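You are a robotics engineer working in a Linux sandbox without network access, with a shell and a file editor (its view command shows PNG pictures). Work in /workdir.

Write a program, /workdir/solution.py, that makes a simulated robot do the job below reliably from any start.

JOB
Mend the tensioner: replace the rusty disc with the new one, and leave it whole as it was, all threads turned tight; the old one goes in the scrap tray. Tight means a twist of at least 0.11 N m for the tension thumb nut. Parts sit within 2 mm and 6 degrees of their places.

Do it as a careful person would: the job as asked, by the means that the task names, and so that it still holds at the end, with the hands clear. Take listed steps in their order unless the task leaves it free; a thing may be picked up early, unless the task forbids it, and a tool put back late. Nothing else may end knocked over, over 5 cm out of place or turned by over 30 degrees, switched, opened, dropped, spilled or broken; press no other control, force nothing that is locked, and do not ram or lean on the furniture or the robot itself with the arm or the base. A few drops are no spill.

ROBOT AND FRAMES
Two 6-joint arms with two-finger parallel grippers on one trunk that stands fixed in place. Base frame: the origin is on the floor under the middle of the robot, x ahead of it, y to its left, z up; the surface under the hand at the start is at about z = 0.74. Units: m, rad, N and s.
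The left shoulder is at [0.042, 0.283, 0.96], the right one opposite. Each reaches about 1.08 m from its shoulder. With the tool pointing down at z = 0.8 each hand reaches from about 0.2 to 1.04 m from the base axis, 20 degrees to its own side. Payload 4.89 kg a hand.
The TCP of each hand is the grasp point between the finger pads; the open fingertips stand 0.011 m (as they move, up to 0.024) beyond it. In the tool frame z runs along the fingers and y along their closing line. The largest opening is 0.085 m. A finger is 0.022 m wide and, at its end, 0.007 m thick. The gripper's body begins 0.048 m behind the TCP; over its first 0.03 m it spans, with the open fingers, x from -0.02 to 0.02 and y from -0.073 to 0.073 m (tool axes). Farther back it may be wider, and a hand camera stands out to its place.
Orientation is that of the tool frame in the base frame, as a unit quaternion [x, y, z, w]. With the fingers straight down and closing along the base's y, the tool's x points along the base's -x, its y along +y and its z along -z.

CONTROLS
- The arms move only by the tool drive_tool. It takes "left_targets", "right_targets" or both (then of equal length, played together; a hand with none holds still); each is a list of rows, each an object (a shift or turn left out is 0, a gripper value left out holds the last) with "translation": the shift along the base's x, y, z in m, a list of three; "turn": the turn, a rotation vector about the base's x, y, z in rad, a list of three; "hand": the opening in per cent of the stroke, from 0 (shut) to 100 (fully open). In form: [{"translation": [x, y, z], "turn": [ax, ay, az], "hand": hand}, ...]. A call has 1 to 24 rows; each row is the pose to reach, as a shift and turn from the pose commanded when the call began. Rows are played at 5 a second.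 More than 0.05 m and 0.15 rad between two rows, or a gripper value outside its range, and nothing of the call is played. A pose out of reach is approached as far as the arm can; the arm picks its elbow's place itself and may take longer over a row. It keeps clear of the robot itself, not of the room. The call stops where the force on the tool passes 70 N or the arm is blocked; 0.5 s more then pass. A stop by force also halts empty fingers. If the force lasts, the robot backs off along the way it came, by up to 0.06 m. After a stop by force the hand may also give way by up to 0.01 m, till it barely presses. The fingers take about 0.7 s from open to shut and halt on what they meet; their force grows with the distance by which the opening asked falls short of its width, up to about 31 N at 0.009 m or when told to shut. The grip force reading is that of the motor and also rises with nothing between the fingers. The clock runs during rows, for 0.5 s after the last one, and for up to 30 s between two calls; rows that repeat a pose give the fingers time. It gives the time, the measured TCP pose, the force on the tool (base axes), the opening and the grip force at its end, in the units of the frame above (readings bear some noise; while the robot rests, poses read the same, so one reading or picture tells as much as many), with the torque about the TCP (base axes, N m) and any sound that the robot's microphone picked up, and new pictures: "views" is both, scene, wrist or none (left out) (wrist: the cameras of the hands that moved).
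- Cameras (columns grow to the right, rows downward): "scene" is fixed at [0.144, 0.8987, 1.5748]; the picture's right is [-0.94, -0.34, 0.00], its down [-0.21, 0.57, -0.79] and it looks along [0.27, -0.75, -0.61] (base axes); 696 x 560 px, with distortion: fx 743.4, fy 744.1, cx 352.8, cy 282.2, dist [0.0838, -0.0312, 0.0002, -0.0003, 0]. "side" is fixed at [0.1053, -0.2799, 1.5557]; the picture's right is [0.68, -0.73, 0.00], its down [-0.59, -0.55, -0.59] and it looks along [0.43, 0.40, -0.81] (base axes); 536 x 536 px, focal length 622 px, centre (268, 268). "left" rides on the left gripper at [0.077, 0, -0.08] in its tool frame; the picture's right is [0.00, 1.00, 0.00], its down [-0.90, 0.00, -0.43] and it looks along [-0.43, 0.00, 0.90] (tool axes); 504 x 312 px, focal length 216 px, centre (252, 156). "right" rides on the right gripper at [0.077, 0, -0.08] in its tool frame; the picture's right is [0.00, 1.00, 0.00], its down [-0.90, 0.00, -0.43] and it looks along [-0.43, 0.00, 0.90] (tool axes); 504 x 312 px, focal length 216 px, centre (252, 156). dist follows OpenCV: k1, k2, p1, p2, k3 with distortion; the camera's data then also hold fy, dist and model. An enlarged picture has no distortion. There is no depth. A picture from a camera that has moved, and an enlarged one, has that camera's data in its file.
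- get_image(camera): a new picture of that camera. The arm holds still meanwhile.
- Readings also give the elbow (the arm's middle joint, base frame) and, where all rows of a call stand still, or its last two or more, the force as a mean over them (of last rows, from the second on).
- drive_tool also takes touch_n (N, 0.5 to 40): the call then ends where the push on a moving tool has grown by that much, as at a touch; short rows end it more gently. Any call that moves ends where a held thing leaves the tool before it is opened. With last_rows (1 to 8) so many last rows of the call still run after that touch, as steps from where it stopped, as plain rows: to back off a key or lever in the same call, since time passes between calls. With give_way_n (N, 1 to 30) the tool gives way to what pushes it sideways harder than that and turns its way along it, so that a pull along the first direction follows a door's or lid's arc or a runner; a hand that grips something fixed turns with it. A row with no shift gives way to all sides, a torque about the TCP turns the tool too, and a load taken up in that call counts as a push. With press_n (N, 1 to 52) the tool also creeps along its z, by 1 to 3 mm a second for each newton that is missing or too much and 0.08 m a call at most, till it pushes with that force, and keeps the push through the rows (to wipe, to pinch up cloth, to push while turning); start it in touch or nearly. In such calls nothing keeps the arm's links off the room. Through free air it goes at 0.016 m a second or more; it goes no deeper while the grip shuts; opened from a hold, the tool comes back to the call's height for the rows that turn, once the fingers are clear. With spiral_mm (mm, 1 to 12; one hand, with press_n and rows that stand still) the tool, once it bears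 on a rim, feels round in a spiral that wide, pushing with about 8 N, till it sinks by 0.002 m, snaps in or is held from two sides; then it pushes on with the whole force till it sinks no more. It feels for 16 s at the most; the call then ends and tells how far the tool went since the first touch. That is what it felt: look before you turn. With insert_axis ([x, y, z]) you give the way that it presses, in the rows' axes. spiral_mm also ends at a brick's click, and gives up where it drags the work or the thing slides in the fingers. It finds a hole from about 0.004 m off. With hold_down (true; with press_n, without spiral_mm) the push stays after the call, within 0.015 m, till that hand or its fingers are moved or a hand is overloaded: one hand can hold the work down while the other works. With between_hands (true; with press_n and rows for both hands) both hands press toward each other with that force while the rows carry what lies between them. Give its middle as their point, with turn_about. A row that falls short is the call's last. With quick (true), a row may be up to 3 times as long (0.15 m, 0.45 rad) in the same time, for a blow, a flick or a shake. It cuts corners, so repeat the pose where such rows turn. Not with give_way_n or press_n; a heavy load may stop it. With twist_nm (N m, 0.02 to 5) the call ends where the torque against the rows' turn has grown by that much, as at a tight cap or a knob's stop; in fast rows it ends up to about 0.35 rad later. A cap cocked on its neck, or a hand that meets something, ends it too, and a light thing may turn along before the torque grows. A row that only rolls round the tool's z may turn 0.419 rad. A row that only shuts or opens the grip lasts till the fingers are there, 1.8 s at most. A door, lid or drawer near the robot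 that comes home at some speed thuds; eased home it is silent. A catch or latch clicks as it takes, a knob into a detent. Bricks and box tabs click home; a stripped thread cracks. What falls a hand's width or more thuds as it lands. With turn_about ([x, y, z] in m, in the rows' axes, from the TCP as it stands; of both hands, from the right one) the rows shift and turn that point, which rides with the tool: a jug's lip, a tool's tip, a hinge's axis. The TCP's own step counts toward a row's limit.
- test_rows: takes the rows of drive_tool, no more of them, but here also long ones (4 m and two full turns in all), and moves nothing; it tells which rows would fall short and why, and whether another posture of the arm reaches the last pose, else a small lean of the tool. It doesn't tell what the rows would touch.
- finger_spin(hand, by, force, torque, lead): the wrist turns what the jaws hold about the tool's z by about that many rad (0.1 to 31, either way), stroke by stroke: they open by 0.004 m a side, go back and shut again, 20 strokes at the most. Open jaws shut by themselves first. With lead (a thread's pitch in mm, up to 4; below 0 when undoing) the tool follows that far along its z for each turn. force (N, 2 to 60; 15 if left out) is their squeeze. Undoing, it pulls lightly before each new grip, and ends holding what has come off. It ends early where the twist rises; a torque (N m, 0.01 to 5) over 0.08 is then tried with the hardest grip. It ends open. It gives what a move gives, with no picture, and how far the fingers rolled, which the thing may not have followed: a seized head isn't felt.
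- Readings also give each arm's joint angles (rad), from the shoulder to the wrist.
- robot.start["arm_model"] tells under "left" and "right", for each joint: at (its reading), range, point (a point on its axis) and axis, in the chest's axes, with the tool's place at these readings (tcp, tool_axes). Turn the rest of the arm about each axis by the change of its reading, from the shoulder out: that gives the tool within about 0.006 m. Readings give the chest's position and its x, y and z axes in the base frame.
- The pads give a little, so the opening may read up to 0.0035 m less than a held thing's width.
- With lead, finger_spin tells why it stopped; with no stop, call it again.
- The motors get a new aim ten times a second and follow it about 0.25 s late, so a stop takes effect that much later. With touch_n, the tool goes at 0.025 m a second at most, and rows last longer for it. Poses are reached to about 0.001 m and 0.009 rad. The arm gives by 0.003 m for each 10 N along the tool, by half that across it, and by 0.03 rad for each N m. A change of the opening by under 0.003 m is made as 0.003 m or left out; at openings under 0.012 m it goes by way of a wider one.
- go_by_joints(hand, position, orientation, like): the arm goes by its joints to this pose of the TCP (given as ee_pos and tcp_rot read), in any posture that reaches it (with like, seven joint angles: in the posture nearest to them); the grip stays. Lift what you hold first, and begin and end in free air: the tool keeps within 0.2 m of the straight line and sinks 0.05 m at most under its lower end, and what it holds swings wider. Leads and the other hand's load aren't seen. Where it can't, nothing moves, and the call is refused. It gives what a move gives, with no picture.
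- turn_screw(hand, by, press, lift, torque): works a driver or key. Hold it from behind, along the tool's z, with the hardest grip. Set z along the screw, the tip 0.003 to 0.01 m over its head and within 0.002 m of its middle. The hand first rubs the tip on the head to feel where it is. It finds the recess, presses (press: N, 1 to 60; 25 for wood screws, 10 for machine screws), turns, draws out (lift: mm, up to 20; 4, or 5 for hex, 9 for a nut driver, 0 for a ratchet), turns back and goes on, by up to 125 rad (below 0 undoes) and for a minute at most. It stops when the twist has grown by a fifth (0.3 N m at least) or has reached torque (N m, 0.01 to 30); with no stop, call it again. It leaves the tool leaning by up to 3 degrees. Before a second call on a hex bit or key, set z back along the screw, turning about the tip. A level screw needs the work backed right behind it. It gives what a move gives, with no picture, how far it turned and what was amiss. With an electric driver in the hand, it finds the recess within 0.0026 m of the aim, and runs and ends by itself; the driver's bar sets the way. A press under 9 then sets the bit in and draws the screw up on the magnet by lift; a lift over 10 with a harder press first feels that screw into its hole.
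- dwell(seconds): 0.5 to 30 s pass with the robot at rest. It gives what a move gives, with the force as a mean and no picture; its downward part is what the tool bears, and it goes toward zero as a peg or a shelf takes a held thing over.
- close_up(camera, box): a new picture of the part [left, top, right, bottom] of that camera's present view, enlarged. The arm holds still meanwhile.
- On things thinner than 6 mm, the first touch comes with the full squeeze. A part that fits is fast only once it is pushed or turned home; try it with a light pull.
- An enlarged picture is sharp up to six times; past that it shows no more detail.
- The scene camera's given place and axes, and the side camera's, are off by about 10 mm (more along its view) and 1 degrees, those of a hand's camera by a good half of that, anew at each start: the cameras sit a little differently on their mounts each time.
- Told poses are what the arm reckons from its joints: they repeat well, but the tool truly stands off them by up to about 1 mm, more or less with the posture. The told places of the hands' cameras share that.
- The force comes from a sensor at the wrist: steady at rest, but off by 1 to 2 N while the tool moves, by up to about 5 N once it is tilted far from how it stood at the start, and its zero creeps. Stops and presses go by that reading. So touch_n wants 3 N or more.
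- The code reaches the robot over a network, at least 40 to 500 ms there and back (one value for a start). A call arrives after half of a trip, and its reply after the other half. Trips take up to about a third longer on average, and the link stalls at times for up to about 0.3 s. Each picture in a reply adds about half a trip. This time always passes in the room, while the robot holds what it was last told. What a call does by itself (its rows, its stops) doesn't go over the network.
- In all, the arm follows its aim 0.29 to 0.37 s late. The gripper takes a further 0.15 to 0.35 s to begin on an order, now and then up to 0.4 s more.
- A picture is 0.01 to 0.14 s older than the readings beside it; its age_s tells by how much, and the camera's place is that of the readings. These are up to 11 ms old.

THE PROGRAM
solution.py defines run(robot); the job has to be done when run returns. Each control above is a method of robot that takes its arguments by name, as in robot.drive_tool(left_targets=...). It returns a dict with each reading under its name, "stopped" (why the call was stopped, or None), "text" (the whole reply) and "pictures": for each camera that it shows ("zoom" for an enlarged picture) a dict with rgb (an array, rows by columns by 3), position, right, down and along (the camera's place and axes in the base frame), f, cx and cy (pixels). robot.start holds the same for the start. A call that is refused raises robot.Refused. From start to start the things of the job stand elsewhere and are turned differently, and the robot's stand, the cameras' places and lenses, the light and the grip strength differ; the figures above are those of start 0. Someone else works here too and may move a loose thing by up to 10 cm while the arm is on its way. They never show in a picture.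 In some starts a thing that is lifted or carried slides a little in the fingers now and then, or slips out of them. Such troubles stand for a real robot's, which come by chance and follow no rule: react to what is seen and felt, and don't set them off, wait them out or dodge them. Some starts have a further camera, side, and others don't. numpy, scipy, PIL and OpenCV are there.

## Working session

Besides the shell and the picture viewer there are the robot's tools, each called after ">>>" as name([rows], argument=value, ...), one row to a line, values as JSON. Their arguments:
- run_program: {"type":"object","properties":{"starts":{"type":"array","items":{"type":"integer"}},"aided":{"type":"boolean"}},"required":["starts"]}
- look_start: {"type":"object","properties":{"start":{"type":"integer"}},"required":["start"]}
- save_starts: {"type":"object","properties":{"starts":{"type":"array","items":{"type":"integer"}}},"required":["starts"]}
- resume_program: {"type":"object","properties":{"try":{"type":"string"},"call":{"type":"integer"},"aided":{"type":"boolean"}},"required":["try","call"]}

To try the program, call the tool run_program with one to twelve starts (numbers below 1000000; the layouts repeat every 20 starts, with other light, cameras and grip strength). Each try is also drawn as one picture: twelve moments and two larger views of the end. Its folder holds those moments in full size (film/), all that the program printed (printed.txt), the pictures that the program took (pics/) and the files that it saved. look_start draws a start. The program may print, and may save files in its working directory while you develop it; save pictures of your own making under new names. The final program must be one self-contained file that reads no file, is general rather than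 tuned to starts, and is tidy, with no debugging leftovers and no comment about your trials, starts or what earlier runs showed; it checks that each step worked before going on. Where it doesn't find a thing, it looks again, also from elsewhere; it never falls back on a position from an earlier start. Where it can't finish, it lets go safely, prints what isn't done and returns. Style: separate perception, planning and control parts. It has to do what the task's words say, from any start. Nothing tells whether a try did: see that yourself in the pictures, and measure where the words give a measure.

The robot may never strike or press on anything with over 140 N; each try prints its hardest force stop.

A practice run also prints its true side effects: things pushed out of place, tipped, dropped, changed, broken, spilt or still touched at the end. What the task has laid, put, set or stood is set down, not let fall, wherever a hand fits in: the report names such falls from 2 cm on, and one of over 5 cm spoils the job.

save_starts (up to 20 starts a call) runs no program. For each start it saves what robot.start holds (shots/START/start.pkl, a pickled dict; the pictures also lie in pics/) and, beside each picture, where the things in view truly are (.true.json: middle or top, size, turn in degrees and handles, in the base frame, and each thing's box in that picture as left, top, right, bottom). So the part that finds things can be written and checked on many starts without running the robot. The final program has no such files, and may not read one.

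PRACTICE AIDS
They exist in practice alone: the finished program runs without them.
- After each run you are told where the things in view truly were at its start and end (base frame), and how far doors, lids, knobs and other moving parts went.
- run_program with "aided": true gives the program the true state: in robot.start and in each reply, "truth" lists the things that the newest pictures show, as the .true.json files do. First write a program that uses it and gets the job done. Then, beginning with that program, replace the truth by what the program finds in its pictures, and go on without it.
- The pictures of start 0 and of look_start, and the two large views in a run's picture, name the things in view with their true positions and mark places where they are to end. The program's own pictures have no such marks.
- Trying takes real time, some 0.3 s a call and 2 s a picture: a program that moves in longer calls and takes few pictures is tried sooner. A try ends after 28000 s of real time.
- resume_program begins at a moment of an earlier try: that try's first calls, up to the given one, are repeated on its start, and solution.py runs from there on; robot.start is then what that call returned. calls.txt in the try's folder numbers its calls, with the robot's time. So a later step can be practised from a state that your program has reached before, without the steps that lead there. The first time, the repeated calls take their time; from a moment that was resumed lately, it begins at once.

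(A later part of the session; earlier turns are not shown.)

```bash
cd /workdir && ls dev runs | head -100 && wc -l dev/prog.py && sed -n 1,520p dev/prog.py
```

```text
dev:
__pycache__
aided.py
ana.py
build.py
g.py
h.py
hooks.py
inj_err.py
lib.py
m1.png
m2.png
m3.png
mont.py
mounts.pkl
per.py
pk.py
prog.py
prog_v1.py
r.py

runs:
002_start0
003_start0
004_start0
005_start0
006_start0
007_start1
007_start2
008_start3
009_start4
010_start10
010_start3
010_start4
010_start5
010_start6
010_start7
010_start8
010_start9
011_start20
011_start31
012_start26
012_start32
012_start33
012_start34
012_start35
012_start36
012_start37
012_start38
012_start39
012_start41
013_start1006
013_start2015
013_start30013
013_start400019
013_start42
013_start43
013_start44
013_start45
013_start47
013_start48
013_start49
013_start50
014_start20
014_start26
014_start31
014_start33
014_start38
014_start44
970 dev/prog.py
"""Mend the tensioner: swap its rusty disc for the new one.

The left arm takes the faulty post apart, parks the sound parts on the peg block, lays the
rusty disc in the scrap tray, rebuilds the post with the new disc and tightens the thumb nut.
All places come from the hand camera, whose mounting is first calibrated on the two nuts.

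Lengths are in metres unless marked mm. Heights refer to a bench top at TABLE_Z; the arm
feels the real level and makes up for the difference.
"""

import itertools
from dataclasses import dataclass

import cv2
import numpy as np
from scipy.optimize import least_squares
from scipy.spatial.transform import Rotation

# ======================================================================================
# What the things look like
# ======================================================================================

TABLE_Z = 0.74
POST_GAP = 0.068
STUD_TOP = 0.8155
NUT_TOP = 0.823
PITCH = 0.001
TIGHT_TWIST = 0.18
NUT_PROFILE = ((11.8, 0), (13, -1.2), (13, -12.8), (11.8, -14))  # radius, height in mm

BLOCK_SIZE = np.array([0.1396, 0.0917])
BLOCK_TOP = 0.7508
BOSS_RADIUS = 0.008
BOSS_TOP = 0.762
PIN_TOP = 0.770
PEGS = np.array([(-45, -24, 0), (0, 24, 0), (0, -24, 0), (45, 24, 0), (45, -24, 0)]) / 1000
NO_PEG = np.array([-45, 24, 0]) / 1000

TRAY_SIZE = np.array([0.110, 0.085])
TRAY_FLOOR = 0.744


@dataclass(frozen=True)
class Part:
    """A ring-shaped part, standing the way it does on the post."""

    name: str
    diameter: float
    seat: float  # height of its underside on the post
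    ledge: float  # height down to which the fingertips can go beside it on the post
    edges: tuple  # circles seen on it in the hand: radius and height in mm, visible side


DOME_EDGES = ((4.1, 4.6, "all"), (15, 2.7, "both"), (15, 0, "near"))
NUT = Part("thumb nut", 0.026, 0.809, 0.800, ((4.05, 14, "all"), (13, 12.8, "far"), (13, 1, "near")))
SPRING = Part("spring", 0.016, 0.791, 0.7924, ((3.6, 18, "all"), (8, 18, "both"), (8, 1.4, "near"), (8, 0.1, "near")))
WASHER = Part("washer", 0.024, 0.785, 0.7858, ((4.13, 6, "all"), (12, 6, "both"), (12, 0.9, "near")))
UPPER_DISC = Part("upper disc", 0.030, 0.7805, 0.7800, ((4.13, 4.5, "all"), (15, 4.5, "both"), (15, 1.9, "near")))
RUSTY_DISC = Part("rusty disc", 0.030, 0.776, 0.768, ((4.1, 4.6, "all"), (15, 2.4, "far"), (15, 0, "near")))
NEW_DISC = Part("new disc", 0.030, 0.776, 0.768, DOME_EDGES)


class Unfinished(Exception):
    """The job cannot go on."""


class Dropped(Exception):
    """The part has left the fingers."""


# ======================================================================================
# Geometry
# ======================================================================================


def vec(x=0.0, y=0.0, z=0.0):
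    return np.array([x, y, z], float)


def at_height(point, z):
    return vec(point[0], point[1], z)


def turn(x=0.0, y=0.0, z=0.0):
    """The matrix of a rotation vector."""
    return Rotation.from_rotvec([x, y, z]).as_matrix()


def rotvec(matrix):
    return Rotation.from_matrix(matrix).as_rotvec()


def distance(a, b):
    """Level distance between two points."""
    return np.linalg.norm((a - b)[:2])


UPRIGHT = np.eye(3)
DOWN = turn(y=np.pi)


@dataclass
class Pose:
    pos: np.ndarray
    rot: np.ndarray

    def apply(self, points):
        return points @ self.rot.T + self.pos

    def undo(self, points):
        return (points - self.pos) @ self.rot

    def then(self, inner):
        return Pose(self.apply(inner.pos), self.rot @ inner.rot)

    def inverse(self):
        return Pose(-self.pos @ self.rot, self.rot.T)


# Outlines are arrays of strokes: a point on an edge and a second one a little way along it.


def ring(radius, z, count=60):
    angle = np.linspace(0, 2 * np.pi, count, endpoint=False)[:, None] + [0, 0.01]
    return np.stack([radius * np.cos(angle), radius * np.sin(angle), np.full_like(angle, z)], -1)


def rectangle(size, z, count=24):
    run = np.linspace(-0.46, 0.46, count)[:, None] + [0, 0.001]
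    side = np.full_like(run, 0.5)
    edges = ((run, -side), (side, run), (-run, side), (-side, -run))
    return np.concatenate([np.stack([a * size[0], b * size[1], np.full_like(run, z)], -1) for a, b in edges])


def lathe(profile):
    return np.concatenate([ring(radius / 1000, z / 1000) for radius, z in profile])


def grid(half, step):
    ticks = np.arange(-half, half + step / 2, step)
    return np.array(list(itertools.product(ticks, ticks, [0.0])))


# ======================================================================================
# Perception: pictures and edge fitting
# ======================================================================================


class View:
    """A picture of the hand camera with the poses from which it was taken."""

    def __init__(self, picture, tool, mount):
        self.tool = tool
        self.camera = tool.then(mount)
        self.size = np.array(picture["rgb"].shape[1::-1])
        self.focal = picture["f"]
        self.centre = np.array([picture["cx"], picture["cy"]]) - 0.5
        self.lab = cv2.cvtColor(picture["rgb"].astype(np.float32) / 255, cv2.COLOR_RGB2Lab)
        soft = cv2.GaussianBlur(self.lab * np.float32([1, 2, 2]), (0, 0), 0.9)
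        self.gradient = [cv2.Sobel(soft, -1, dx, 1 - dx, scale=0.125) for dx in (1, 0)]

    def project(self, points, mount=None):
        local = (self.tool.then(mount) if mount else self.camera).undo(points)
        return self.centre + self.focal * local[..., :2] / np.maximum(local[..., 2:], 1e-3)

    def inside(self, pixels, margin=1):
        return np.all((pixels >= margin) & (pixels <= self.size - 1 - margin), axis=-1)

    def colour(self, points):
        return sample(self.lab, self.project(points))

    def change(self, pixels, normals):
        """The colour's rate of change across edges."""
        return sum(sample(slope, pixels) * normals[..., k, None] for k, slope in enumerate(self.gradient))


class TopDown:
    """A view redrawn as a map of one level plane."""

    def __init__(self, view, z, step=0.001, centre=vec(0.58, 0.05), half=0.45):
        self.step = step
        self.origin = at_height(centre, z) - vec(half, half)
        cells = np.arange(int(2 * half / step))
        pixels = view.project(self.point(np.stack(np.meshgrid(cells, cells), -1)))
        self.lab = sample(view.lab, pixels)
        self.seen = view.inside(pixels)

    def point(self, cells):
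        return self.origin + np.insert(np.multiply(cells, self.step), 2, 0.0, axis=-1)

    def blobs(self, mask, narrowest):
        """Yield the middle, side lengths and heading of each patch, with its holes filled."""
        mask = cv2.morphologyEx((mask & self.seen).astype(np.uint8), cv2.MORPH_CLOSE, self.brush(0.003))
        for hole in cv2.findContours(mask, cv2.RETR_LIST, cv2.CHAIN_APPROX_SIMPLE)[0]:
            if cv2.contourArea(hole) * self.step**2 < 0.011**2:
                cv2.fillPoly(mask, [hole], 1)
        mask = cv2.morphologyEx(mask, cv2.MORPH_OPEN, self.brush(narrowest))
        for contour in cv2.findContours(mask, cv2.RETR_EXTERNAL, cv2.CHAIN_APPROX_SIMPLE)[0]:
            middle, sides, angle = cv2.minAreaRect(contour)
            yield self.point(middle), np.sort(sides)[::-1] * self.step, np.radians(angle + 90 * (sides[0] < sides[1]))

    def brush(self, diameter):
        return cv2.getStructuringElement(cv2.MORPH_ELLIPSE, (int(diameter / self.step) | 1,) * 2)


def sample(image, pixels):
    table = pixels.reshape(-1, pixels.shape[-2], 2).astype(np.float32)
    return cv2.remap(image, table, None, cv2.INTER_LINEAR).reshape(*pixels.shape[:-1], -1)


def tint(lab):
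    """Redness and yellowness, independent of the brightness."""
    return np.moveaxis(lab[..., 1:] / (lab[..., :1] + 16), -1, 0)


def is_wood(lab):
    red, yellow = tint(lab)
    return (yellow > 0.16) & (red > -0.02) & (red < 0.9 * yellow)


def is_rust(lab):
    red, yellow = tint(lab)
    return (red > 0.11) & (red < 0.5) & (yellow > 0.14) & (yellow < 2.3 * red)


def is_red(lab):
    red, yellow = tint(lab)
    return (red > 0.45) & (red > 1.15 * yellow)


def normals_of(pixels):
    along = pixels[..., 1, :] - pixels[..., 0, :]
    return along[..., ::-1] * [1, -1] / np.linalg.norm(along, axis=-1, keepdims=True)


def silhouette(view, strokes, pose):
    """The strokes of a convex thing that lie on its outline in the view."""
    pixels = view.project(pose.apply(strokes[:, 0])).astype(np.float32)
    hull = cv2.convexHull(pixels)
    return strokes[[cv2.pointPolygonTest(hull, pixel, True) < 0.05 for pixel in pixels.tolist()]]


def sweep(view, strokes, shifts, dark=False):
    """The score and the shift that lays the strokes best on edges (of a dark thing)."""
    change = view.change(view.project(strokes[:, 0] + shifts[:, None]), normals_of(view.project(strokes)))
    strength = np.maximum(-change[..., 0], 0) if dark else np.linalg.norm(change, axis=-1)
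    score = np.mean(strength / (strength + 2.5), axis=1)
    return score.max(), shifts[score.argmax()]


def snap(view, pixels, reach):
    """For each stroke: the nearest strong edge across it, its normal and its weight."""
    normals = normals_of(pixels)
    steps = np.arange(-reach, reach + 0.25, 0.5)
    line = pixels[:, :1] + steps[:, None] * normals[:, None]
    strength = np.linalg.norm(view.change(line, normals[:, None]), axis=-1)
    inner = strength[:, 1:-1]
    peak = (inner >= strength[:, :-2]) & (inner > strength[:, 2:])
    best = np.argmax(peak * np.sqrt(inner) * (1 - 0.6 * np.abs(steps[1:-1]) / reach), axis=1) + 1
    before, top, after = (strength[np.arange(len(best)), best + k] for k in (-1, 0, 1))
    shift = steps[best] + np.clip(0.25 * (after - before) / np.maximum(2 * top - before - after, 1e-6), -0.5, 0.5)
    weight = peak.any(axis=1) * view.inside(pixels[:, 0], reach) * top**2 / (top**2 + 1.5**2)
    return pixels[:, 0] + shift[:, None] * normals, normals, weight


def fit_edges(views, model, guess, spread, reaches=(4, 3, 2.5, 2)):
    """Fit model(params), the strokes' pixels in each view, to the edges near them.

    Returns the parameters and the share of the strokes that found an edge.
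    """
    guess, spread = np.array(guess, float), np.array(spread, float)
    params = guess.copy()
    for reach in reaches:
        found = [snap(view, pixels, reach) for view, pixels in zip(views, model(params))]
        edges, normals, weight = map(np.concatenate, zip(*found))

        def misfit(trial):
            return np.sum((np.concatenate(model(trial))[:, 0] - edges) * normals, axis=1)

        slope = np.stack([misfit(params + step / 1000) - misfit(params) for step in np.diag(spread)], 1) * 1000
        for _ in range(5):
            error = misfit(params)
            pull = slope.T * weight / (1 + (4 * error / reach) ** 2) / 0.6**2
            params -= spread * np.linalg.solve(pull @ slope + np.eye(len(guess)), pull @ error + (params - guess) / spread)
    return params, np.mean(weight * (np.abs(misfit(params)) < 1.2))


# ======================================================================================
# Perception: the things of the job
# ======================================================================================


def find_nut_pair(view):
    """Rough tops of two dark knobs, a post gap apart and with brass under them, or None."""
    top = TopDown(view, NUT_TOP - 0.005)
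    light = cv2.GaussianBlur(top.lab[..., 0], (0, 0), 1.0) / np.percentile(view.lab[..., 0], 70)
    plain = ~is_red(top.lab) & ~is_wood(top.lab)

    def has_brass_under(knob):
        _, yellow = tint(view.colour(at_height(knob, WASHER.seat + 0.004) + grid(0.016, 0.001)))
        return np.percentile(yellow, 95) > np.median(tint(view.lab)[1]) + 0.2

    knobs = []
    for darkness in (0.45, 0.6, 0.75):
        for middle, sides, _ in top.blobs(plain & (light < darkness), 0.018):
            if np.all(sides < [0.05, 0.036]) and all(distance(middle, knob) > 0.012 for knob in knobs) and has_brass_under(middle):
                knobs.append(at_height(middle, NUT_TOP))
        for pair in itertools.combinations(knobs, 2):
            if abs(distance(*pair) - POST_GAP) < 0.012:
                return np.array(pair)
    return None


def spot_nut(view, guess):
    """Where the top of a nut seems to be, searching round a guess and along the line of sight."""
    strokes = silhouette(view, lathe(NUT_PROFILE), Pose(guess, UPRIGHT)) + guess
    ray = (view.camera.pos - guess) / (view.camera.pos - guess)[2]
    shifts = grid(0.022, 0.0008)
    trials = [(*sweep(view, strokes + ray * rise, shifts, dark=True), rise) for rise in np.arange(-0.024, 0.025, 0.004)]
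    _, shift, rise = max(trials, key=lambda trial: trial[0])
    return guess + shift + ray * rise


def calibrate(views, mount, nuts):
    """Solve for the camera's mount and both nuts' tops at once; also returns the fit's quality."""

    def unpack(params):
        return Pose(mount.pos + params[:3], turn(*params[3:6]) @ mount.rot), np.insert(params[6:].reshape(2, 2), 2, NUT_TOP, axis=1)

    def centre_misfit(params):
        trial, tops = unpack(params)
        errors = [view.project(tops + middle, trial) - seen for view, seen in zip(views, centres)]
        return np.r_[np.ravel(errors) / 2, (params - guess) / spread]

    def model(params):
        trial, tops = unpack(params)
        return [view.project(np.concatenate([a + tops[0], b + tops[1]]), trial) for view, (a, b) in zip(views, outlines)]

    guess = np.r_[np.zeros(6), nuts[:, :2].ravel()]
    spread = np.repeat([0.01, 0.015, 0.02], [3, 3, 4])
    middle = vec(z=-0.007)
    for view in views:
        view.camera = view.tool.then(mount)
    centres = [view.project(np.array([spot_nut(view, nut) for nut in nuts]) + middle) for view in views]
    rough = least_squares(centre_misfit, guess, loss="soft_l1", x_scale=spread).x
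    outlines = [[silhouette(view, lathe(NUT_PROFILE), Pose(nut, UPRIGHT)) for nut in nuts] for view in views]
    params, quality = fit_edges(views, model, rough, spread, (6, 5, 4, 3, 2.5))
    return (*unpack(params), quality)


def rust_share(view, post):
    """How much of the lower disc's rim on a post is rust brown."""
    rim = ring(RUSTY_DISC.diameter / 2, 0.0013)[:, 0]
    toward = at_height(view.camera.pos - post, 0)
    facing = rim @ toward > 0.7 * np.linalg.norm(toward) * RUSTY_DISC.diameter / 2
    return is_rust(view.colour(rim[facing] + at_height(post, RUSTY_DISC.seat))).mean()


def find_tray(view):
    """The middle of the scrap tray's floor, or None."""
    top = TopDown(view, 0.758, 0.0015)
    for middle, sides, _ in top.blobs(is_red(top.lab), 0.004):
        if np.all(np.abs(sides - TRAY_SIZE) < 0.016):
            return at_height(middle, TRAY_FLOOR)
    return None


def rusty_disc_in_tray(view, tray):
    top = TopDown(view, TRAY_FLOOR + 0.003, centre=tray, half=0.055)
    return any(np.all(np.abs(sides - RUSTY_DISC.diameter) < 0.007) for _, sides, _ in top.blobs(is_rust(top.lab), 0.016))


def find_block(view):
    """The rough pose of the peg block, or None."""
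    top = TopDown(view, BLOCK_TOP, 0.0015)
    for middle, sides, heading in top.blobs(is_wood(top.lab), 0.004):
        if np.all(np.abs(sides - BLOCK_SIZE) < 0.014):
            ways = [Pose(at_height(middle, 0), turn(z=yaw)) for yaw in (heading, heading + np.pi)]
            return min(ways, key=lambda way: unevenness(view, at_height(way.apply(NO_PEG), BOSS_TOP)))
    return None


def unevenness(view, point):
    patch = view.project(point + grid(0.011, 0.0007))
    return np.mean([np.linalg.norm(sample(slope, patch), axis=-1) for slope in view.gradient])


def fit_block(view, block, free_pegs):
    """Refine the block's pose on its outline and bare bosses; also returns the fit's quality."""
    bosses = [ring(BOSS_RADIUS, BOSS_TOP, 24) + PEGS[peg] for peg in free_pegs]
    strokes = np.concatenate([rectangle(BLOCK_SIZE, BLOCK_TOP), *bosses])

    def pose(params):
        return Pose(block.pos + params[:3], turn(z=params[3]) @ block.rot)

    params, quality = fit_edges([view], lambda p: [view.project(pose(p).apply(strokes))], np.zeros(4), [0.002, 0.002, 0.0007, 0.03])
    return pose(params), quality


def steel_share(view, block, peg):
    """How much of a disc's face over a peg is not wood."""
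    return 1 - is_wood(view.colour(block.apply(ring(0.0115, BOSS_TOP + 0.003)[:, 0] + PEGS[peg]))).mean()


def held_strokes(part):
    """The part's edges that the hand camera sees between the fingers."""
    arcs = []
    for radius, z, side in part.edges:
        circle = ring(radius / 1000, z / 1000, 40 if side == "all" else 72)
        x, y = circle[:, 0, :2].T / (radius / 1000)
        free = np.abs(y) < 0.85
        arcs.append(circle if side == "all" else circle[free & {"near": x < 0, "far": x > 0, "both": True}[side]])
    return np.concatenate(arcs)


def measure_held(view, part, depth):
    """The pose of the held part's underside in the tool frame, and the fit's quality."""
    strokes = held_strokes(part)

    def pose(params):
        return Pose(np.array(params[:3]), turn(y=params[3]) @ DOWN)

    def model(params):
        return [view.project(view.tool.then(pose(params)).apply(strokes))]

    across = view.tool.rot[:, 0]
    shifts = np.arange(-0.014, 0.014, 0.0002)[:, None] * across
    trials = []
    for z, tilt in itertools.product(depth + np.arange(-0.012, 0.009, 0.002), np.radians(np.arange(-24, 25, 4))):
        score, shift = sweep(view, view.tool.then(pose([0, 0, z, tilt])).apply(strokes), shifts)
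        trials.append((score, [shift @ across, 0, z, tilt]))
    params, quality = fit_edges([view], model, max(trials)[1], [0.002, 0.001, 0.002, 0.05], (3, 2.5, 2, 2))
    return pose(params), quality


# ======================================================================================
# Planning
# ======================================================================================

FINGERTIP = 0.0232  # reach of the fingertips beyond the tool point, round a part
FINGERTIP_NARROW = 0.0239
JAW_PLAY = 0.009
TRAVEL_Z = 0.87
PEG_HOVER_Z = 0.84
RIGHT_REST = vec(0.40, -0.50, 1.12)
LOOKOUTS = [vec(0.48, 0.05, 1.10), vec(0.60, 0.05, 1.10), vec(0.52, 0.25, 1.08), vec(0.50, -0.12, 1.08), vec(0.40, 0.10, 1.10)]
NUDGES = np.array([(0, 0, 0), (0, 0, 0), (1, 0, 0), (-1, 0, 0), (0, 1, 0), (0, -1, 0)]) / 1000


def pointing_down(yaw):
    return turn(z=yaw) @ DOWN


def calibration_poses(middle):
    """Two rounds of tool poses over the tensioner; the last one shows the discs' rims."""
    far = [Pose(at_height(middle, 0.96), pointing_down(yaw)) for yaw in (0, -1.3, 1.3)]
    near = [Pose(at_height(middle, 0.875), pointing_down(yaw)) for yaw in (1.3, -1.3)]
    return far, near + [Pose(at_height(middle, TRAVEL_Z) - vec(0.04), DOWN)]


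def overhead(point):
    """The tool's place that puts the camera over a point, clear of a held part."""
    return at_height(point, 0.89) + vec(0.03)


def lookouts_near(point):
    """Places to look from for a thing last seen at a point, the nearest first."""
    return [at_height(point, 0.96) + vec(x) for x in (-0.03, 0.07)] + LOOKOUTS


def peg_yaw(block):
    """The tool's yaw that closes the jaws diagonally to the rows of pegs."""
    return np.arctan2(block.rot[1, 0], block.rot[0, 0]) % (np.pi / 2) - np.pi / 4


def grip_depth(part, on_post):
    """How far beyond the tool point the part's underside is to lie when gripped."""
    clear_below = part.seat - part.ledge if on_post or part is SPRING else 0.003
    return FINGERTIP - min(clear_below, 0.003)


def tool_for(grip, point, yaw):
    """The tool pose that holds the part upright with its underside at a point."""
    return Pose(point, turn(z=yaw)).then(grip.inverse())


def lowest_underside(part, grip):
    """How low the held part can go on the post before it is seated or the fingertips land."""
    return max(part.seat, part.ledge + FINGERTIP - grip.pos[2])


# ======================================================================================
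# Control
# ======================================================================================

WRIST_LIMIT = 2.85


class Arm:
    """One arm with its gripper and camera."""

    def __init__(self, robot, side):
        self.robot, self.side = robot, side
        self.reply = robot.start
        self.level = 0.0
        self.aim = self.pose
        self.held_width = None
        self.lens = robot.start["pictures"][side]
        self.told_mount = self.mount = self.pose.inverse().then(self.camera_pose(self.lens))

    def reading(self, name):
        return self.reply[f"{self.side}_{name}"]

    @property
    def pose(self):
        return Pose(np.array(self.reading("ee_pos")) - vec(z=self.level), Rotation.from_quat(self.reading("tcp_rot")).as_matrix())

    @property
    def width(self):
        return self.reading("gripper_width")
```

```bash
cd /workdir && sed -n 520,1000p dev/prog.py
```

```text
        return self.reading("gripper_width")

    @property
    def wrist(self):
        return self.reading("joint angles")[-1]

    def raise_level(self, rise):
        """Take in that the bench, and so the camera, stands higher than was assumed."""
        self.level += rise
        self.aim = Pose(self.aim.pos - vec(z=rise), self.aim.rot)
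        self.mount = Pose(self.mount.pos - vec(z=rise), self.mount.rot)

    @staticmethod
    def camera_pose(picture):
        axes = np.transpose([picture["right"], picture["down"], picture["along"]])
        return Pose(np.array(picture["position"]), Rotation.from_matrix(axes).as_matrix())

    def look(self, points=None, margin=0.0):
        """A picture of the whole field, or enlarged to some points and a margin round them."""
        size = np.array(self.lens["rgb"].shape[1::-1])
        middle, half = size / 2, size / 2
        if points is not None:
            local = self.pose.then(self.mount).undo(np.atleast_2d(points))
            scale = self.lens["f"] / local[:, 2:]
            pixels = local[:, :2] * scale + [self.lens["cx"], self.lens["cy"]]
            low, high = (pixels - margin * scale).min(axis=0), (pixels + margin * scale).max(axis=0)
            half = half * np.clip(np.max((high - low) / size), 1 / 6, 1)
            middle = np.clip((low + high) / 2, half, size - half)
        reply = self.robot.close_up(camera=self.side, box=np.r_[middle - half, middle + half].astype(int).tolist())
        self.reply = {**self.reply, **reply}
        picture = reply["pictures"]["zoom"]
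        return View(picture, Pose(self.pose.pos, self.camera_pose(picture).rot @ self.told_mount.rot.T), self.mount)

    def drive(self, rows, **options):
        self.reply = self.robot.drive_tool(**{f"{self.side}_targets": rows}, **options)
        return self.reply["stopped"]

    def check_hold(self):
        if self.held_width and self.width < self.held_width - 0.004:
            self.held_width = None
            raise Dropped

    def move(self, pos, rot=None, opening=None, step=0.04, touch=None):
        """Go in a straight line. With touch (N), returns whether a contact ended the move."""
        rot = self.aim.rot if rot is None else rot
        shift, spin = pos - self.aim.pos, rotvec(rot @ self.aim.rot.T)
        count = int(max(np.linalg.norm(shift) / step, np.linalg.norm(spin) / 0.14)) + 1
        if count > 22:
            halfway = self.aim.pos + shift / 2, turn(*spin / 2) @ self.aim.rot
            return self.move(*halfway, opening, step, touch) or self.move(pos, rot, opening, step, touch)
        shares = [k / count for k in range(1, count + 1)] + ([] if touch else [1])
        jaws = {} if opening is None else {"hand": self.percent(opening)}
        rows = [{"translation": (shift * share).tolist(), "turn": (spin * share).tolist(), **jaws} for share in shares]
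        stopped = self.drive(rows, **({"touch_n": touch} if touch else {}))
        reached = self.pose
        if not stopped:
            self.aim = Pose(pos + 0.3 * (reached.pos - pos), turn(*0.3 * rotvec(reached.rot @ rot.T)) @ rot)
        elif touch:
            self.aim = Pose(self.aim.pos + shift * ((reached.pos - self.aim.pos) @ shift) / (shift @ shift), rot)
        else:
            self.aim = reached
        self.check_hold()
        if stopped and not touch:
            raise Unfinished(f"the arm was stopped on its way: {stopped}")
        return bool(stopped)

    def rise_to(self, z):
        if self.aim.pos[2] < z - 0.002:
            self.move(at_height(self.aim.pos, z), step=0.02)

    def roll(self, angle, rise=0.0, pivot=None, **options):
        """Turn about the vertical, through the tool point or a pivot; returns why it stopped."""
        count = int(abs(angle) / (0.41 if pivot is None else 0.14)) + 1
        axis = -self.aim.rot[:, 2] if pivot is None else vec(z=1)
        shares = [k / count for k in range(1, count + 1)]
        rows = [{"translation": (axis * rise * share).tolist(), "turn": (axis * angle * share).tolist()} for share in shares]
        if pivot is not None:
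            options["turn_about"] = (pivot - self.aim.pos).tolist()
        stopped = self.drive(rows, **options)
        exact = not stopped and pivot is None
        self.aim = Pose(self.aim.pos + axis * rise, turn(*axis * angle) @ self.aim.rot) if exact else self.pose
        self.check_hold()
        return stopped

    def feel_for_hole(self):
        """Press down and circle until the held ring slips over the stud it bears on."""
        self.drive([{"translation": [0, 0, 0]}] * 3, press_n=10, spiral_mm=4, insert_axis=[0, 0, -1])
        self.aim = self.pose
        self.check_hold()

    def tighten(self, twist):
        """Turn a nut on, stroke by stroke; returns whether it took the twist."""
        self.held_width = None
        self.reply = self.robot.finger_spin(hand=self.side, by=14, lead=PITCH * 1000, force=20, torque=twist)
        self.aim = self.pose
        return "torque asked" in (self.reply["stopped"] or "")

    @staticmethod
    def percent(opening):
        return min(100.0, opening / 0.085 * 100)

    def open(self, opening):
        self.held_width = None
        self.drive([{"hand": self.percent(opening)}])

    def grip(self, diameter):
        """Shut the jaws; returns whether they closed on something of that size."""
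        self.drive([{"hand": 0}])
        fits = -0.003 < self.width - diameter < 0.0015
        self.held_width = self.width if fits else None
        return fits


# ======================================================================================
# The job
# ======================================================================================


class Repair:
    """The steps of the job, each checked before the next."""

    def __init__(self, robot):
        self.arm = Arm(robot, "left")
        self.idle_arm = Arm(robot, "right")
        self.post = self.block = self.tray = None
        self.pegs = {}
        self.depth = FINGERTIP
        self.strokes = 0

    def steps(self):
        stack = (SPRING, WASHER, UPPER_DISC)
        yield "find the tensioner, the new disc and the tray", self.survey
        yield "take the thumb nut off", lambda: self.carry(NUT, self.unscrew, self.park)
        for part in stack:
            yield f"take the {part.name} off", lambda part=part: self.carry(part, self.take_from_post, self.park)
        yield "lay the rusty disc in the scrap tray", lambda: self.carry(RUSTY_DISC, self.take_from_post, self.scrap)
        for part in (NEW_DISC, *reversed(stack)):
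            yield f"fit the {part.name}", lambda part=part: self.carry(part, self.take_from_peg, self.fit)
        yield "start the thumb nut on its thread", lambda: self.carry(NUT, self.take_from_peg, self.start_thread)
        yield "turn the thumb nut tight", self.screw_down

    # ---- finding things ----

    def seek(self, name, detect, lookouts):
        for lookout in lookouts:
            self.arm.rise_to(TRAVEL_Z)
            self.arm.move(lookout, DOWN)
            found = detect(self.arm.look())
            if found is not None:
                return found
        raise Unfinished(f"{name} was not found")

    def survey(self):
        self.idle_arm.move(RIGHT_REST)
        self.locate_post()
        self.block = self.seek("the peg block", find_block, LOOKOUTS)
        self.tray = self.seek("the scrap tray", find_tray, LOOKOUTS)
        for _ in range(3):
            view = self.locate_block()
            share, peg = max((steel_share(view, self.block, peg), peg) for peg in range(len(PEGS)))
            if share > 0.6:
                self.pegs[NEW_DISC] = peg
                return
            self.block = self.seek("the peg block", find_block, lookouts_near(self.block.pos))
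        raise Unfinished("the new disc was not found")

    def locate_post(self):
        """Calibrate the camera on the nuts, pick the post with the rusty disc and feel its height."""
        arm = self.arm
        for first in range(len(LOOKOUTS)):
            arm.mount = arm.told_mount
            nuts = self.seek("the tensioner", find_nut_pair, LOOKOUTS[first:])
            views = []
            for poses, margin in zip(calibration_poses(nuts.mean(axis=0)), (0.036, 0.02)):
                for pose in poses:
                    arm.move(pose.pos, pose.rot)
                    views.append(arm.look(np.r_[nuts, nuts - vec(z=0.04)], margin))
                arm.mount, nuts, quality = calibrate(views, arm.mount, nuts)
                if quality < 0.6 or abs(distance(*nuts) - POST_GAP) > 0.002:
                    break
            else:
                views[-1].camera = views[-1].tool.then(arm.mount)
                share, index = max((rust_share(views[-1], nut), index) for index, nut in enumerate(nuts))
                if share > 0.5:
                    self.post = nuts[index]
                    arm.raise_level(self.feel_nut_top() - NUT_TOP)
                    return
        raise Unfinished("no post with a rusty disc was found")

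    def feel_nut_top(self):
        arm = self.arm
        arm.move(at_height(self.post, TRAVEL_Z), DOWN, opening=0.008)
        lowest = at_height(self.post, NUT_TOP + FINGERTIP_NARROW - 0.02)
        heights = []
        for step in (0.003, 0.001, 0.001, 0.001):
            if not arm.move(lowest, step=step, touch=3):
                break
            heights.append(arm.pose.pos[2] - FINGERTIP_NARROW)
            arm.move(arm.aim.pos + vec(z=0.003))
            if len(heights) > 1 and abs(heights[-1] - heights[-2]) < 0.0012:
                return heights[-1]
        raise Unfinished("the top of the thumb nut was not felt")

    def free_pegs(self):
        return [peg for peg in range(len(PEGS)) if peg not in self.pegs.values()]

    def locate_block(self):
        """Measure the loose peg block from straight above; returns that view."""
        for _ in range(5):
            self.arm.rise_to(TRAVEL_Z)
            self.arm.move(overhead(self.block.pos), DOWN)
            view = self.arm.look(at_height(self.block.pos, BLOCK_TOP), 0.095)
            rough = find_block(view)
            if rough is None:
                self.block = self.seek("the peg block", find_block, lookouts_near(self.block.pos))
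                continue
            centred = distance(rough.pos, self.block.pos) < 0.015
            self.block, quality = fit_block(view, rough, self.free_pegs())
            if centred and quality > 0.5:
                return view
        raise Unfinished("the peg block could not be measured")

    def hover_over_peg(self, peg, opening=None):
        """Go over a peg and make sure that the block is still there; returns the peg's axis."""
        for _ in range(4):
            self.locate_block()
            axis = self.block.apply(PEGS[peg])
            self.arm.move(at_height(axis, PEG_HOVER_Z), pointing_down(peg_yaw(self.block)), opening)
            again, quality = fit_block(self.arm.look(at_height(axis, BOSS_TOP), 0.09), self.block, self.free_pegs())
            if quality > 0.3 and distance(again.apply(PEGS[peg]), axis) < 0.002:
                return axis
        raise Unfinished("the peg block does not stay put")

    def locate_tray(self):
        for _ in range(5):
            self.arm.rise_to(TRAVEL_Z)
            self.arm.move(overhead(self.tray), DOWN)
            view = self.arm.look(self.tray, 0.095)
            tray = find_tray(view)
            if tray is not None and distance(tray, self.tray) < 0.015:
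                self.tray = tray
                return view
            self.tray = self.seek("the scrap tray", find_tray, lookouts_near(self.tray)) if tray is None else tray
        raise Unfinished("the scrap tray could not be measured")

    def measure_grip(self, part):
        """See how the part lies in the fingers now; where it cannot be made out, as it was gripped."""
        for _ in range(3):
            view = self.arm.look(self.arm.pose.apply(vec(z=self.depth - 0.005)), 0.026)
            grip, quality = measure_held(view, part, self.depth)
            if quality > 0.6:
                self.depth = grip.pos[2]
                return grip
            self.arm.move(self.arm.aim.pos + vec(z=0.015))
        return Pose(vec(z=self.depth), DOWN)

    # ---- taking parts ----

    def carry(self, part, take, put):
        try:
            take(part)
            put(part)
        except Dropped:
            raise Unfinished(f"the {part.name} was dropped") from None

    def close_on(self, part, underside, depth):
        """From above it, grip the part whose underside is at a point; returns whether it is held."""
        arm = self.arm
        arm.move(underside + vec(z=FINGERTIP + 0.022), opening=part.diameter + JAW_PLAY)
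        blocked = arm.move(underside + vec(z=depth), step=0.005, touch=6)
        self.depth = arm.pose.pos[2] - underside[2]
        if not blocked and arm.grip(part.diameter):
            return True
        arm.open(part.diameter + JAW_PLAY)
        return False

    def grip_on_post(self, part):
        for lift in (0.0, 0.0008, -0.0008):
            self.arm.rise_to(TRAVEL_Z)
            self.arm.move(at_height(self.post, TRAVEL_Z), DOWN, part.diameter + JAW_PLAY)
            if self.close_on(part, at_height(self.post, part.seat), grip_depth(part, True) + lift):
                return
        raise Unfinished(f"the {part.name} could not be gripped on the post")

    def take_from_post(self, part):
        self.grip_on_post(part)
        self.arm.rise_to(TRAVEL_Z)

    def take_from_peg(self, part):
        for _ in range(3):
            axis = self.hover_over_peg(self.pegs[part], part.diameter + JAW_PLAY)
            held = self.close_on(part, at_height(axis, BOSS_TOP), grip_depth(part, False))
            if held:
                del self.pegs[part]
            self.arm.rise_to(TRAVEL_Z)
            if held:
                return
        raise Unfinished(f"the {part.name} could not be gripped on its peg")

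    def pull_is_resisted(self):
        start = self.arm.aim.pos
        resisted = self.arm.move(start + vec(z=0.005), step=0.001, touch=5)
        if resisted:
            self.arm.move(start)
        return resisted

    def regrip(self, wrist):
        """Let go of the nut, wind the wrist to an angle and take hold again."""
        self.arm.open(NUT.diameter + JAW_PLAY)
        self.arm.roll(wrist - self.arm.wrist)
        if not self.arm.grip(NUT.diameter):
            raise Unfinished("the thumb nut is not between the fingers")

    def unscrew(self, part):
        arm, stroke = self.arm, 2 * WRIST_LIMIT
        self.grip_on_post(part)
        for self.strokes in range(1, 13):
            self.regrip(-WRIST_LIMIT)
            arm.roll(stroke, rise=PITCH * stroke / (2 * np.pi))
            if not self.pull_is_resisted():
                arm.rise_to(TRAVEL_Z)
                arm.roll(-arm.wrist)
                return
        raise Unfinished("the thumb nut does not come off")

    # ---- putting parts ----

    def lower(self, grip, axis, yaw, entry, rest):
        """Lower the held part along an axis, feeling from the height of entry down to rest.

        Returns the height that its underside reached.
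        """
        above, below = (tool_for(grip, at_height(axis, z), yaw) for z in (entry + 0.004, rest))
        self.arm.move(above.pos, above.rot)
        for touch in (4, 6):
            if not self.arm.move(below.pos, step=0.003, touch=touch) or self.underside(grip) < rest + 0.004:
                break
        return self.underside(grip)

    def underside(self, grip):
        return self.arm.pose.apply(grip.pos)[2]

    def release(self, part):
        self.arm.open(part.diameter + JAW_PLAY)
        self.arm.rise_to(TRAVEL_Z)

    def park(self, part):
        peg = self.free_pegs()[0]
        for nudge in NUDGES:
            axis = self.hover_over_peg(peg)
            grip = self.measure_grip(part)
            rest = max(BOSS_TOP - 0.002, (BOSS_TOP + 0.001 if part is SPRING else BLOCK_TOP + 0.003) + FINGERTIP - grip.pos[2])
            if self.lower(grip, axis + nudge, peg_yaw(self.block), PIN_TOP, rest) < min(rest + 0.0045, PIN_TOP - 0.002):
                self.pegs[part] = peg
                self.release(part)
                return
        raise Unfinished(f"the {part.name} does not go onto its peg")

    def scrap(self, part):
        arm = self.arm
        self.locate_tray()
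        arm.move(at_height(self.tray, 0.80))
        arm.move(self.tray + vec(z=FINGERTIP - 0.004), step=0.003, touch=4)
        self.release(part)
        if not rusty_disc_in_tray(self.locate_tray(), self.tray):
            raise Dropped

    def hover_over_post(self, part):
        self.arm.rise_to(TRAVEL_Z)
        self.arm.move(at_height(self.post, TRAVEL_Z), DOWN)
        return self.measure_grip(part)

    def fit(self, part):
        for attempt, nudge in enumerate(NUDGES):
            grip = self.hover_over_post(part)
            rest = lowest_underside(part, grip)
            reached = self.lower(grip, self.post + nudge, 0, STUD_TOP, rest - 0.001)
            if attempt and reached > STUD_TOP - 0.004:
                self.arm.feel_for_hole()
                reached = self.underside(grip)
            if reached < rest + 0.0025:
                self.release(part)
                return
        raise Unfinished(f"the {part.name} does not go down the post")

    def start_thread(self, part):
        arm = self.arm
        for nudge in NUDGES:
            self.hover_over_post(part)
            arm.roll(WRIST_LIMIT - arm.wrist)
            grip = self.measure_grip(part)
            axis = at_height(self.post + nudge, STUD_TOP)
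            heading = -arm.aim.rot[:, 0]
            self.lower(grip, axis, np.arctan2(heading[1], heading[0]), STUD_TOP, STUD_TOP - 0.003)
            jammed = any(arm.roll(-WRIST_LIMIT, pivot=axis, press_n=5, twist_nm=0.08) for _ in range(2))
            if not jammed and self.pull_is_resisted():
                return
            if jammed:
                arm.roll(min(WRIST_LIMIT, WRIST_LIMIT - arm.wrist), pivot=axis)
            arm.rise_to(TRAVEL_Z)
            arm.roll(-arm.wrist)
        raise Unfinished("the thumb nut does not take the thread")

    def screw_down(self):
        arm, stroke = self.arm, 2 * WRIST_LIMIT
        arm.open(NUT.diameter + JAW_PLAY)
        arm.rise_to(TRAVEL_Z - 0.015)
        arm.roll(-arm.wrist)
        arm.move(at_height(self.post, TRAVEL_Z - 0.015), DOWN)
        arm.move(at_height(self.post, STUD_TOP - PITCH + grip_depth(NUT, True)))
        for _ in range(self.strokes - 3):
            self.regrip(WRIST_LIMIT)
            if arm.roll(-stroke, rise=-PITCH * stroke / (2 * np.pi), twist_nm=0.1):
                break
        self.regrip(0)
        tight = any(arm.tighten(TIGHT_TWIST) for _ in range(4))
        arm.open(NUT.diameter + JAW_PLAY)
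        arm.rise_to(TRAVEL_Z)
        arm.roll(-arm.wrist)
        if not tight:
            raise Unfinished("the thumb nut does not get tight")
        if abs(self.feel_nut_top() - NUT_TOP) > 0.0015:
            raise Unfinished("the post is not as high as it was")

    def withdraw(self):
        """Set down whatever is still held and take the hand away."""
        arm = self.arm
        if arm.held_width:
            arm.held_width = None
            arm.move(at_height(arm.aim.pos, TABLE_Z + FINGERTIP - 0.003), step=0.005, touch=4)
            arm.open(arm.width + JAW_PLAY)
        arm.rise_to(TRAVEL_Z + 0.05)
        arm.roll(-arm.wrist)
        arm.move(LOOKOUTS[0], DOWN, 0.085)


def run(robot):
    repair = Repair(robot)
    steps = list(repair.steps())
    done = 0
    try:
        for _, step in steps:
            step()
            done += 1
        print("The tensioner is mended and the rusty disc lies in the scrap tray.")
    except (Unfinished, robot.Refused) as problem:
        print(f"Stopped: {problem}. Not done: {'; '.join(name for name, _ in steps[done:])}.")
    try:
        repair.withdraw()
    except (Unfinished, robot.Refused) as problem:
        print(f"The hand could not be taken clear: {problem}.")
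```

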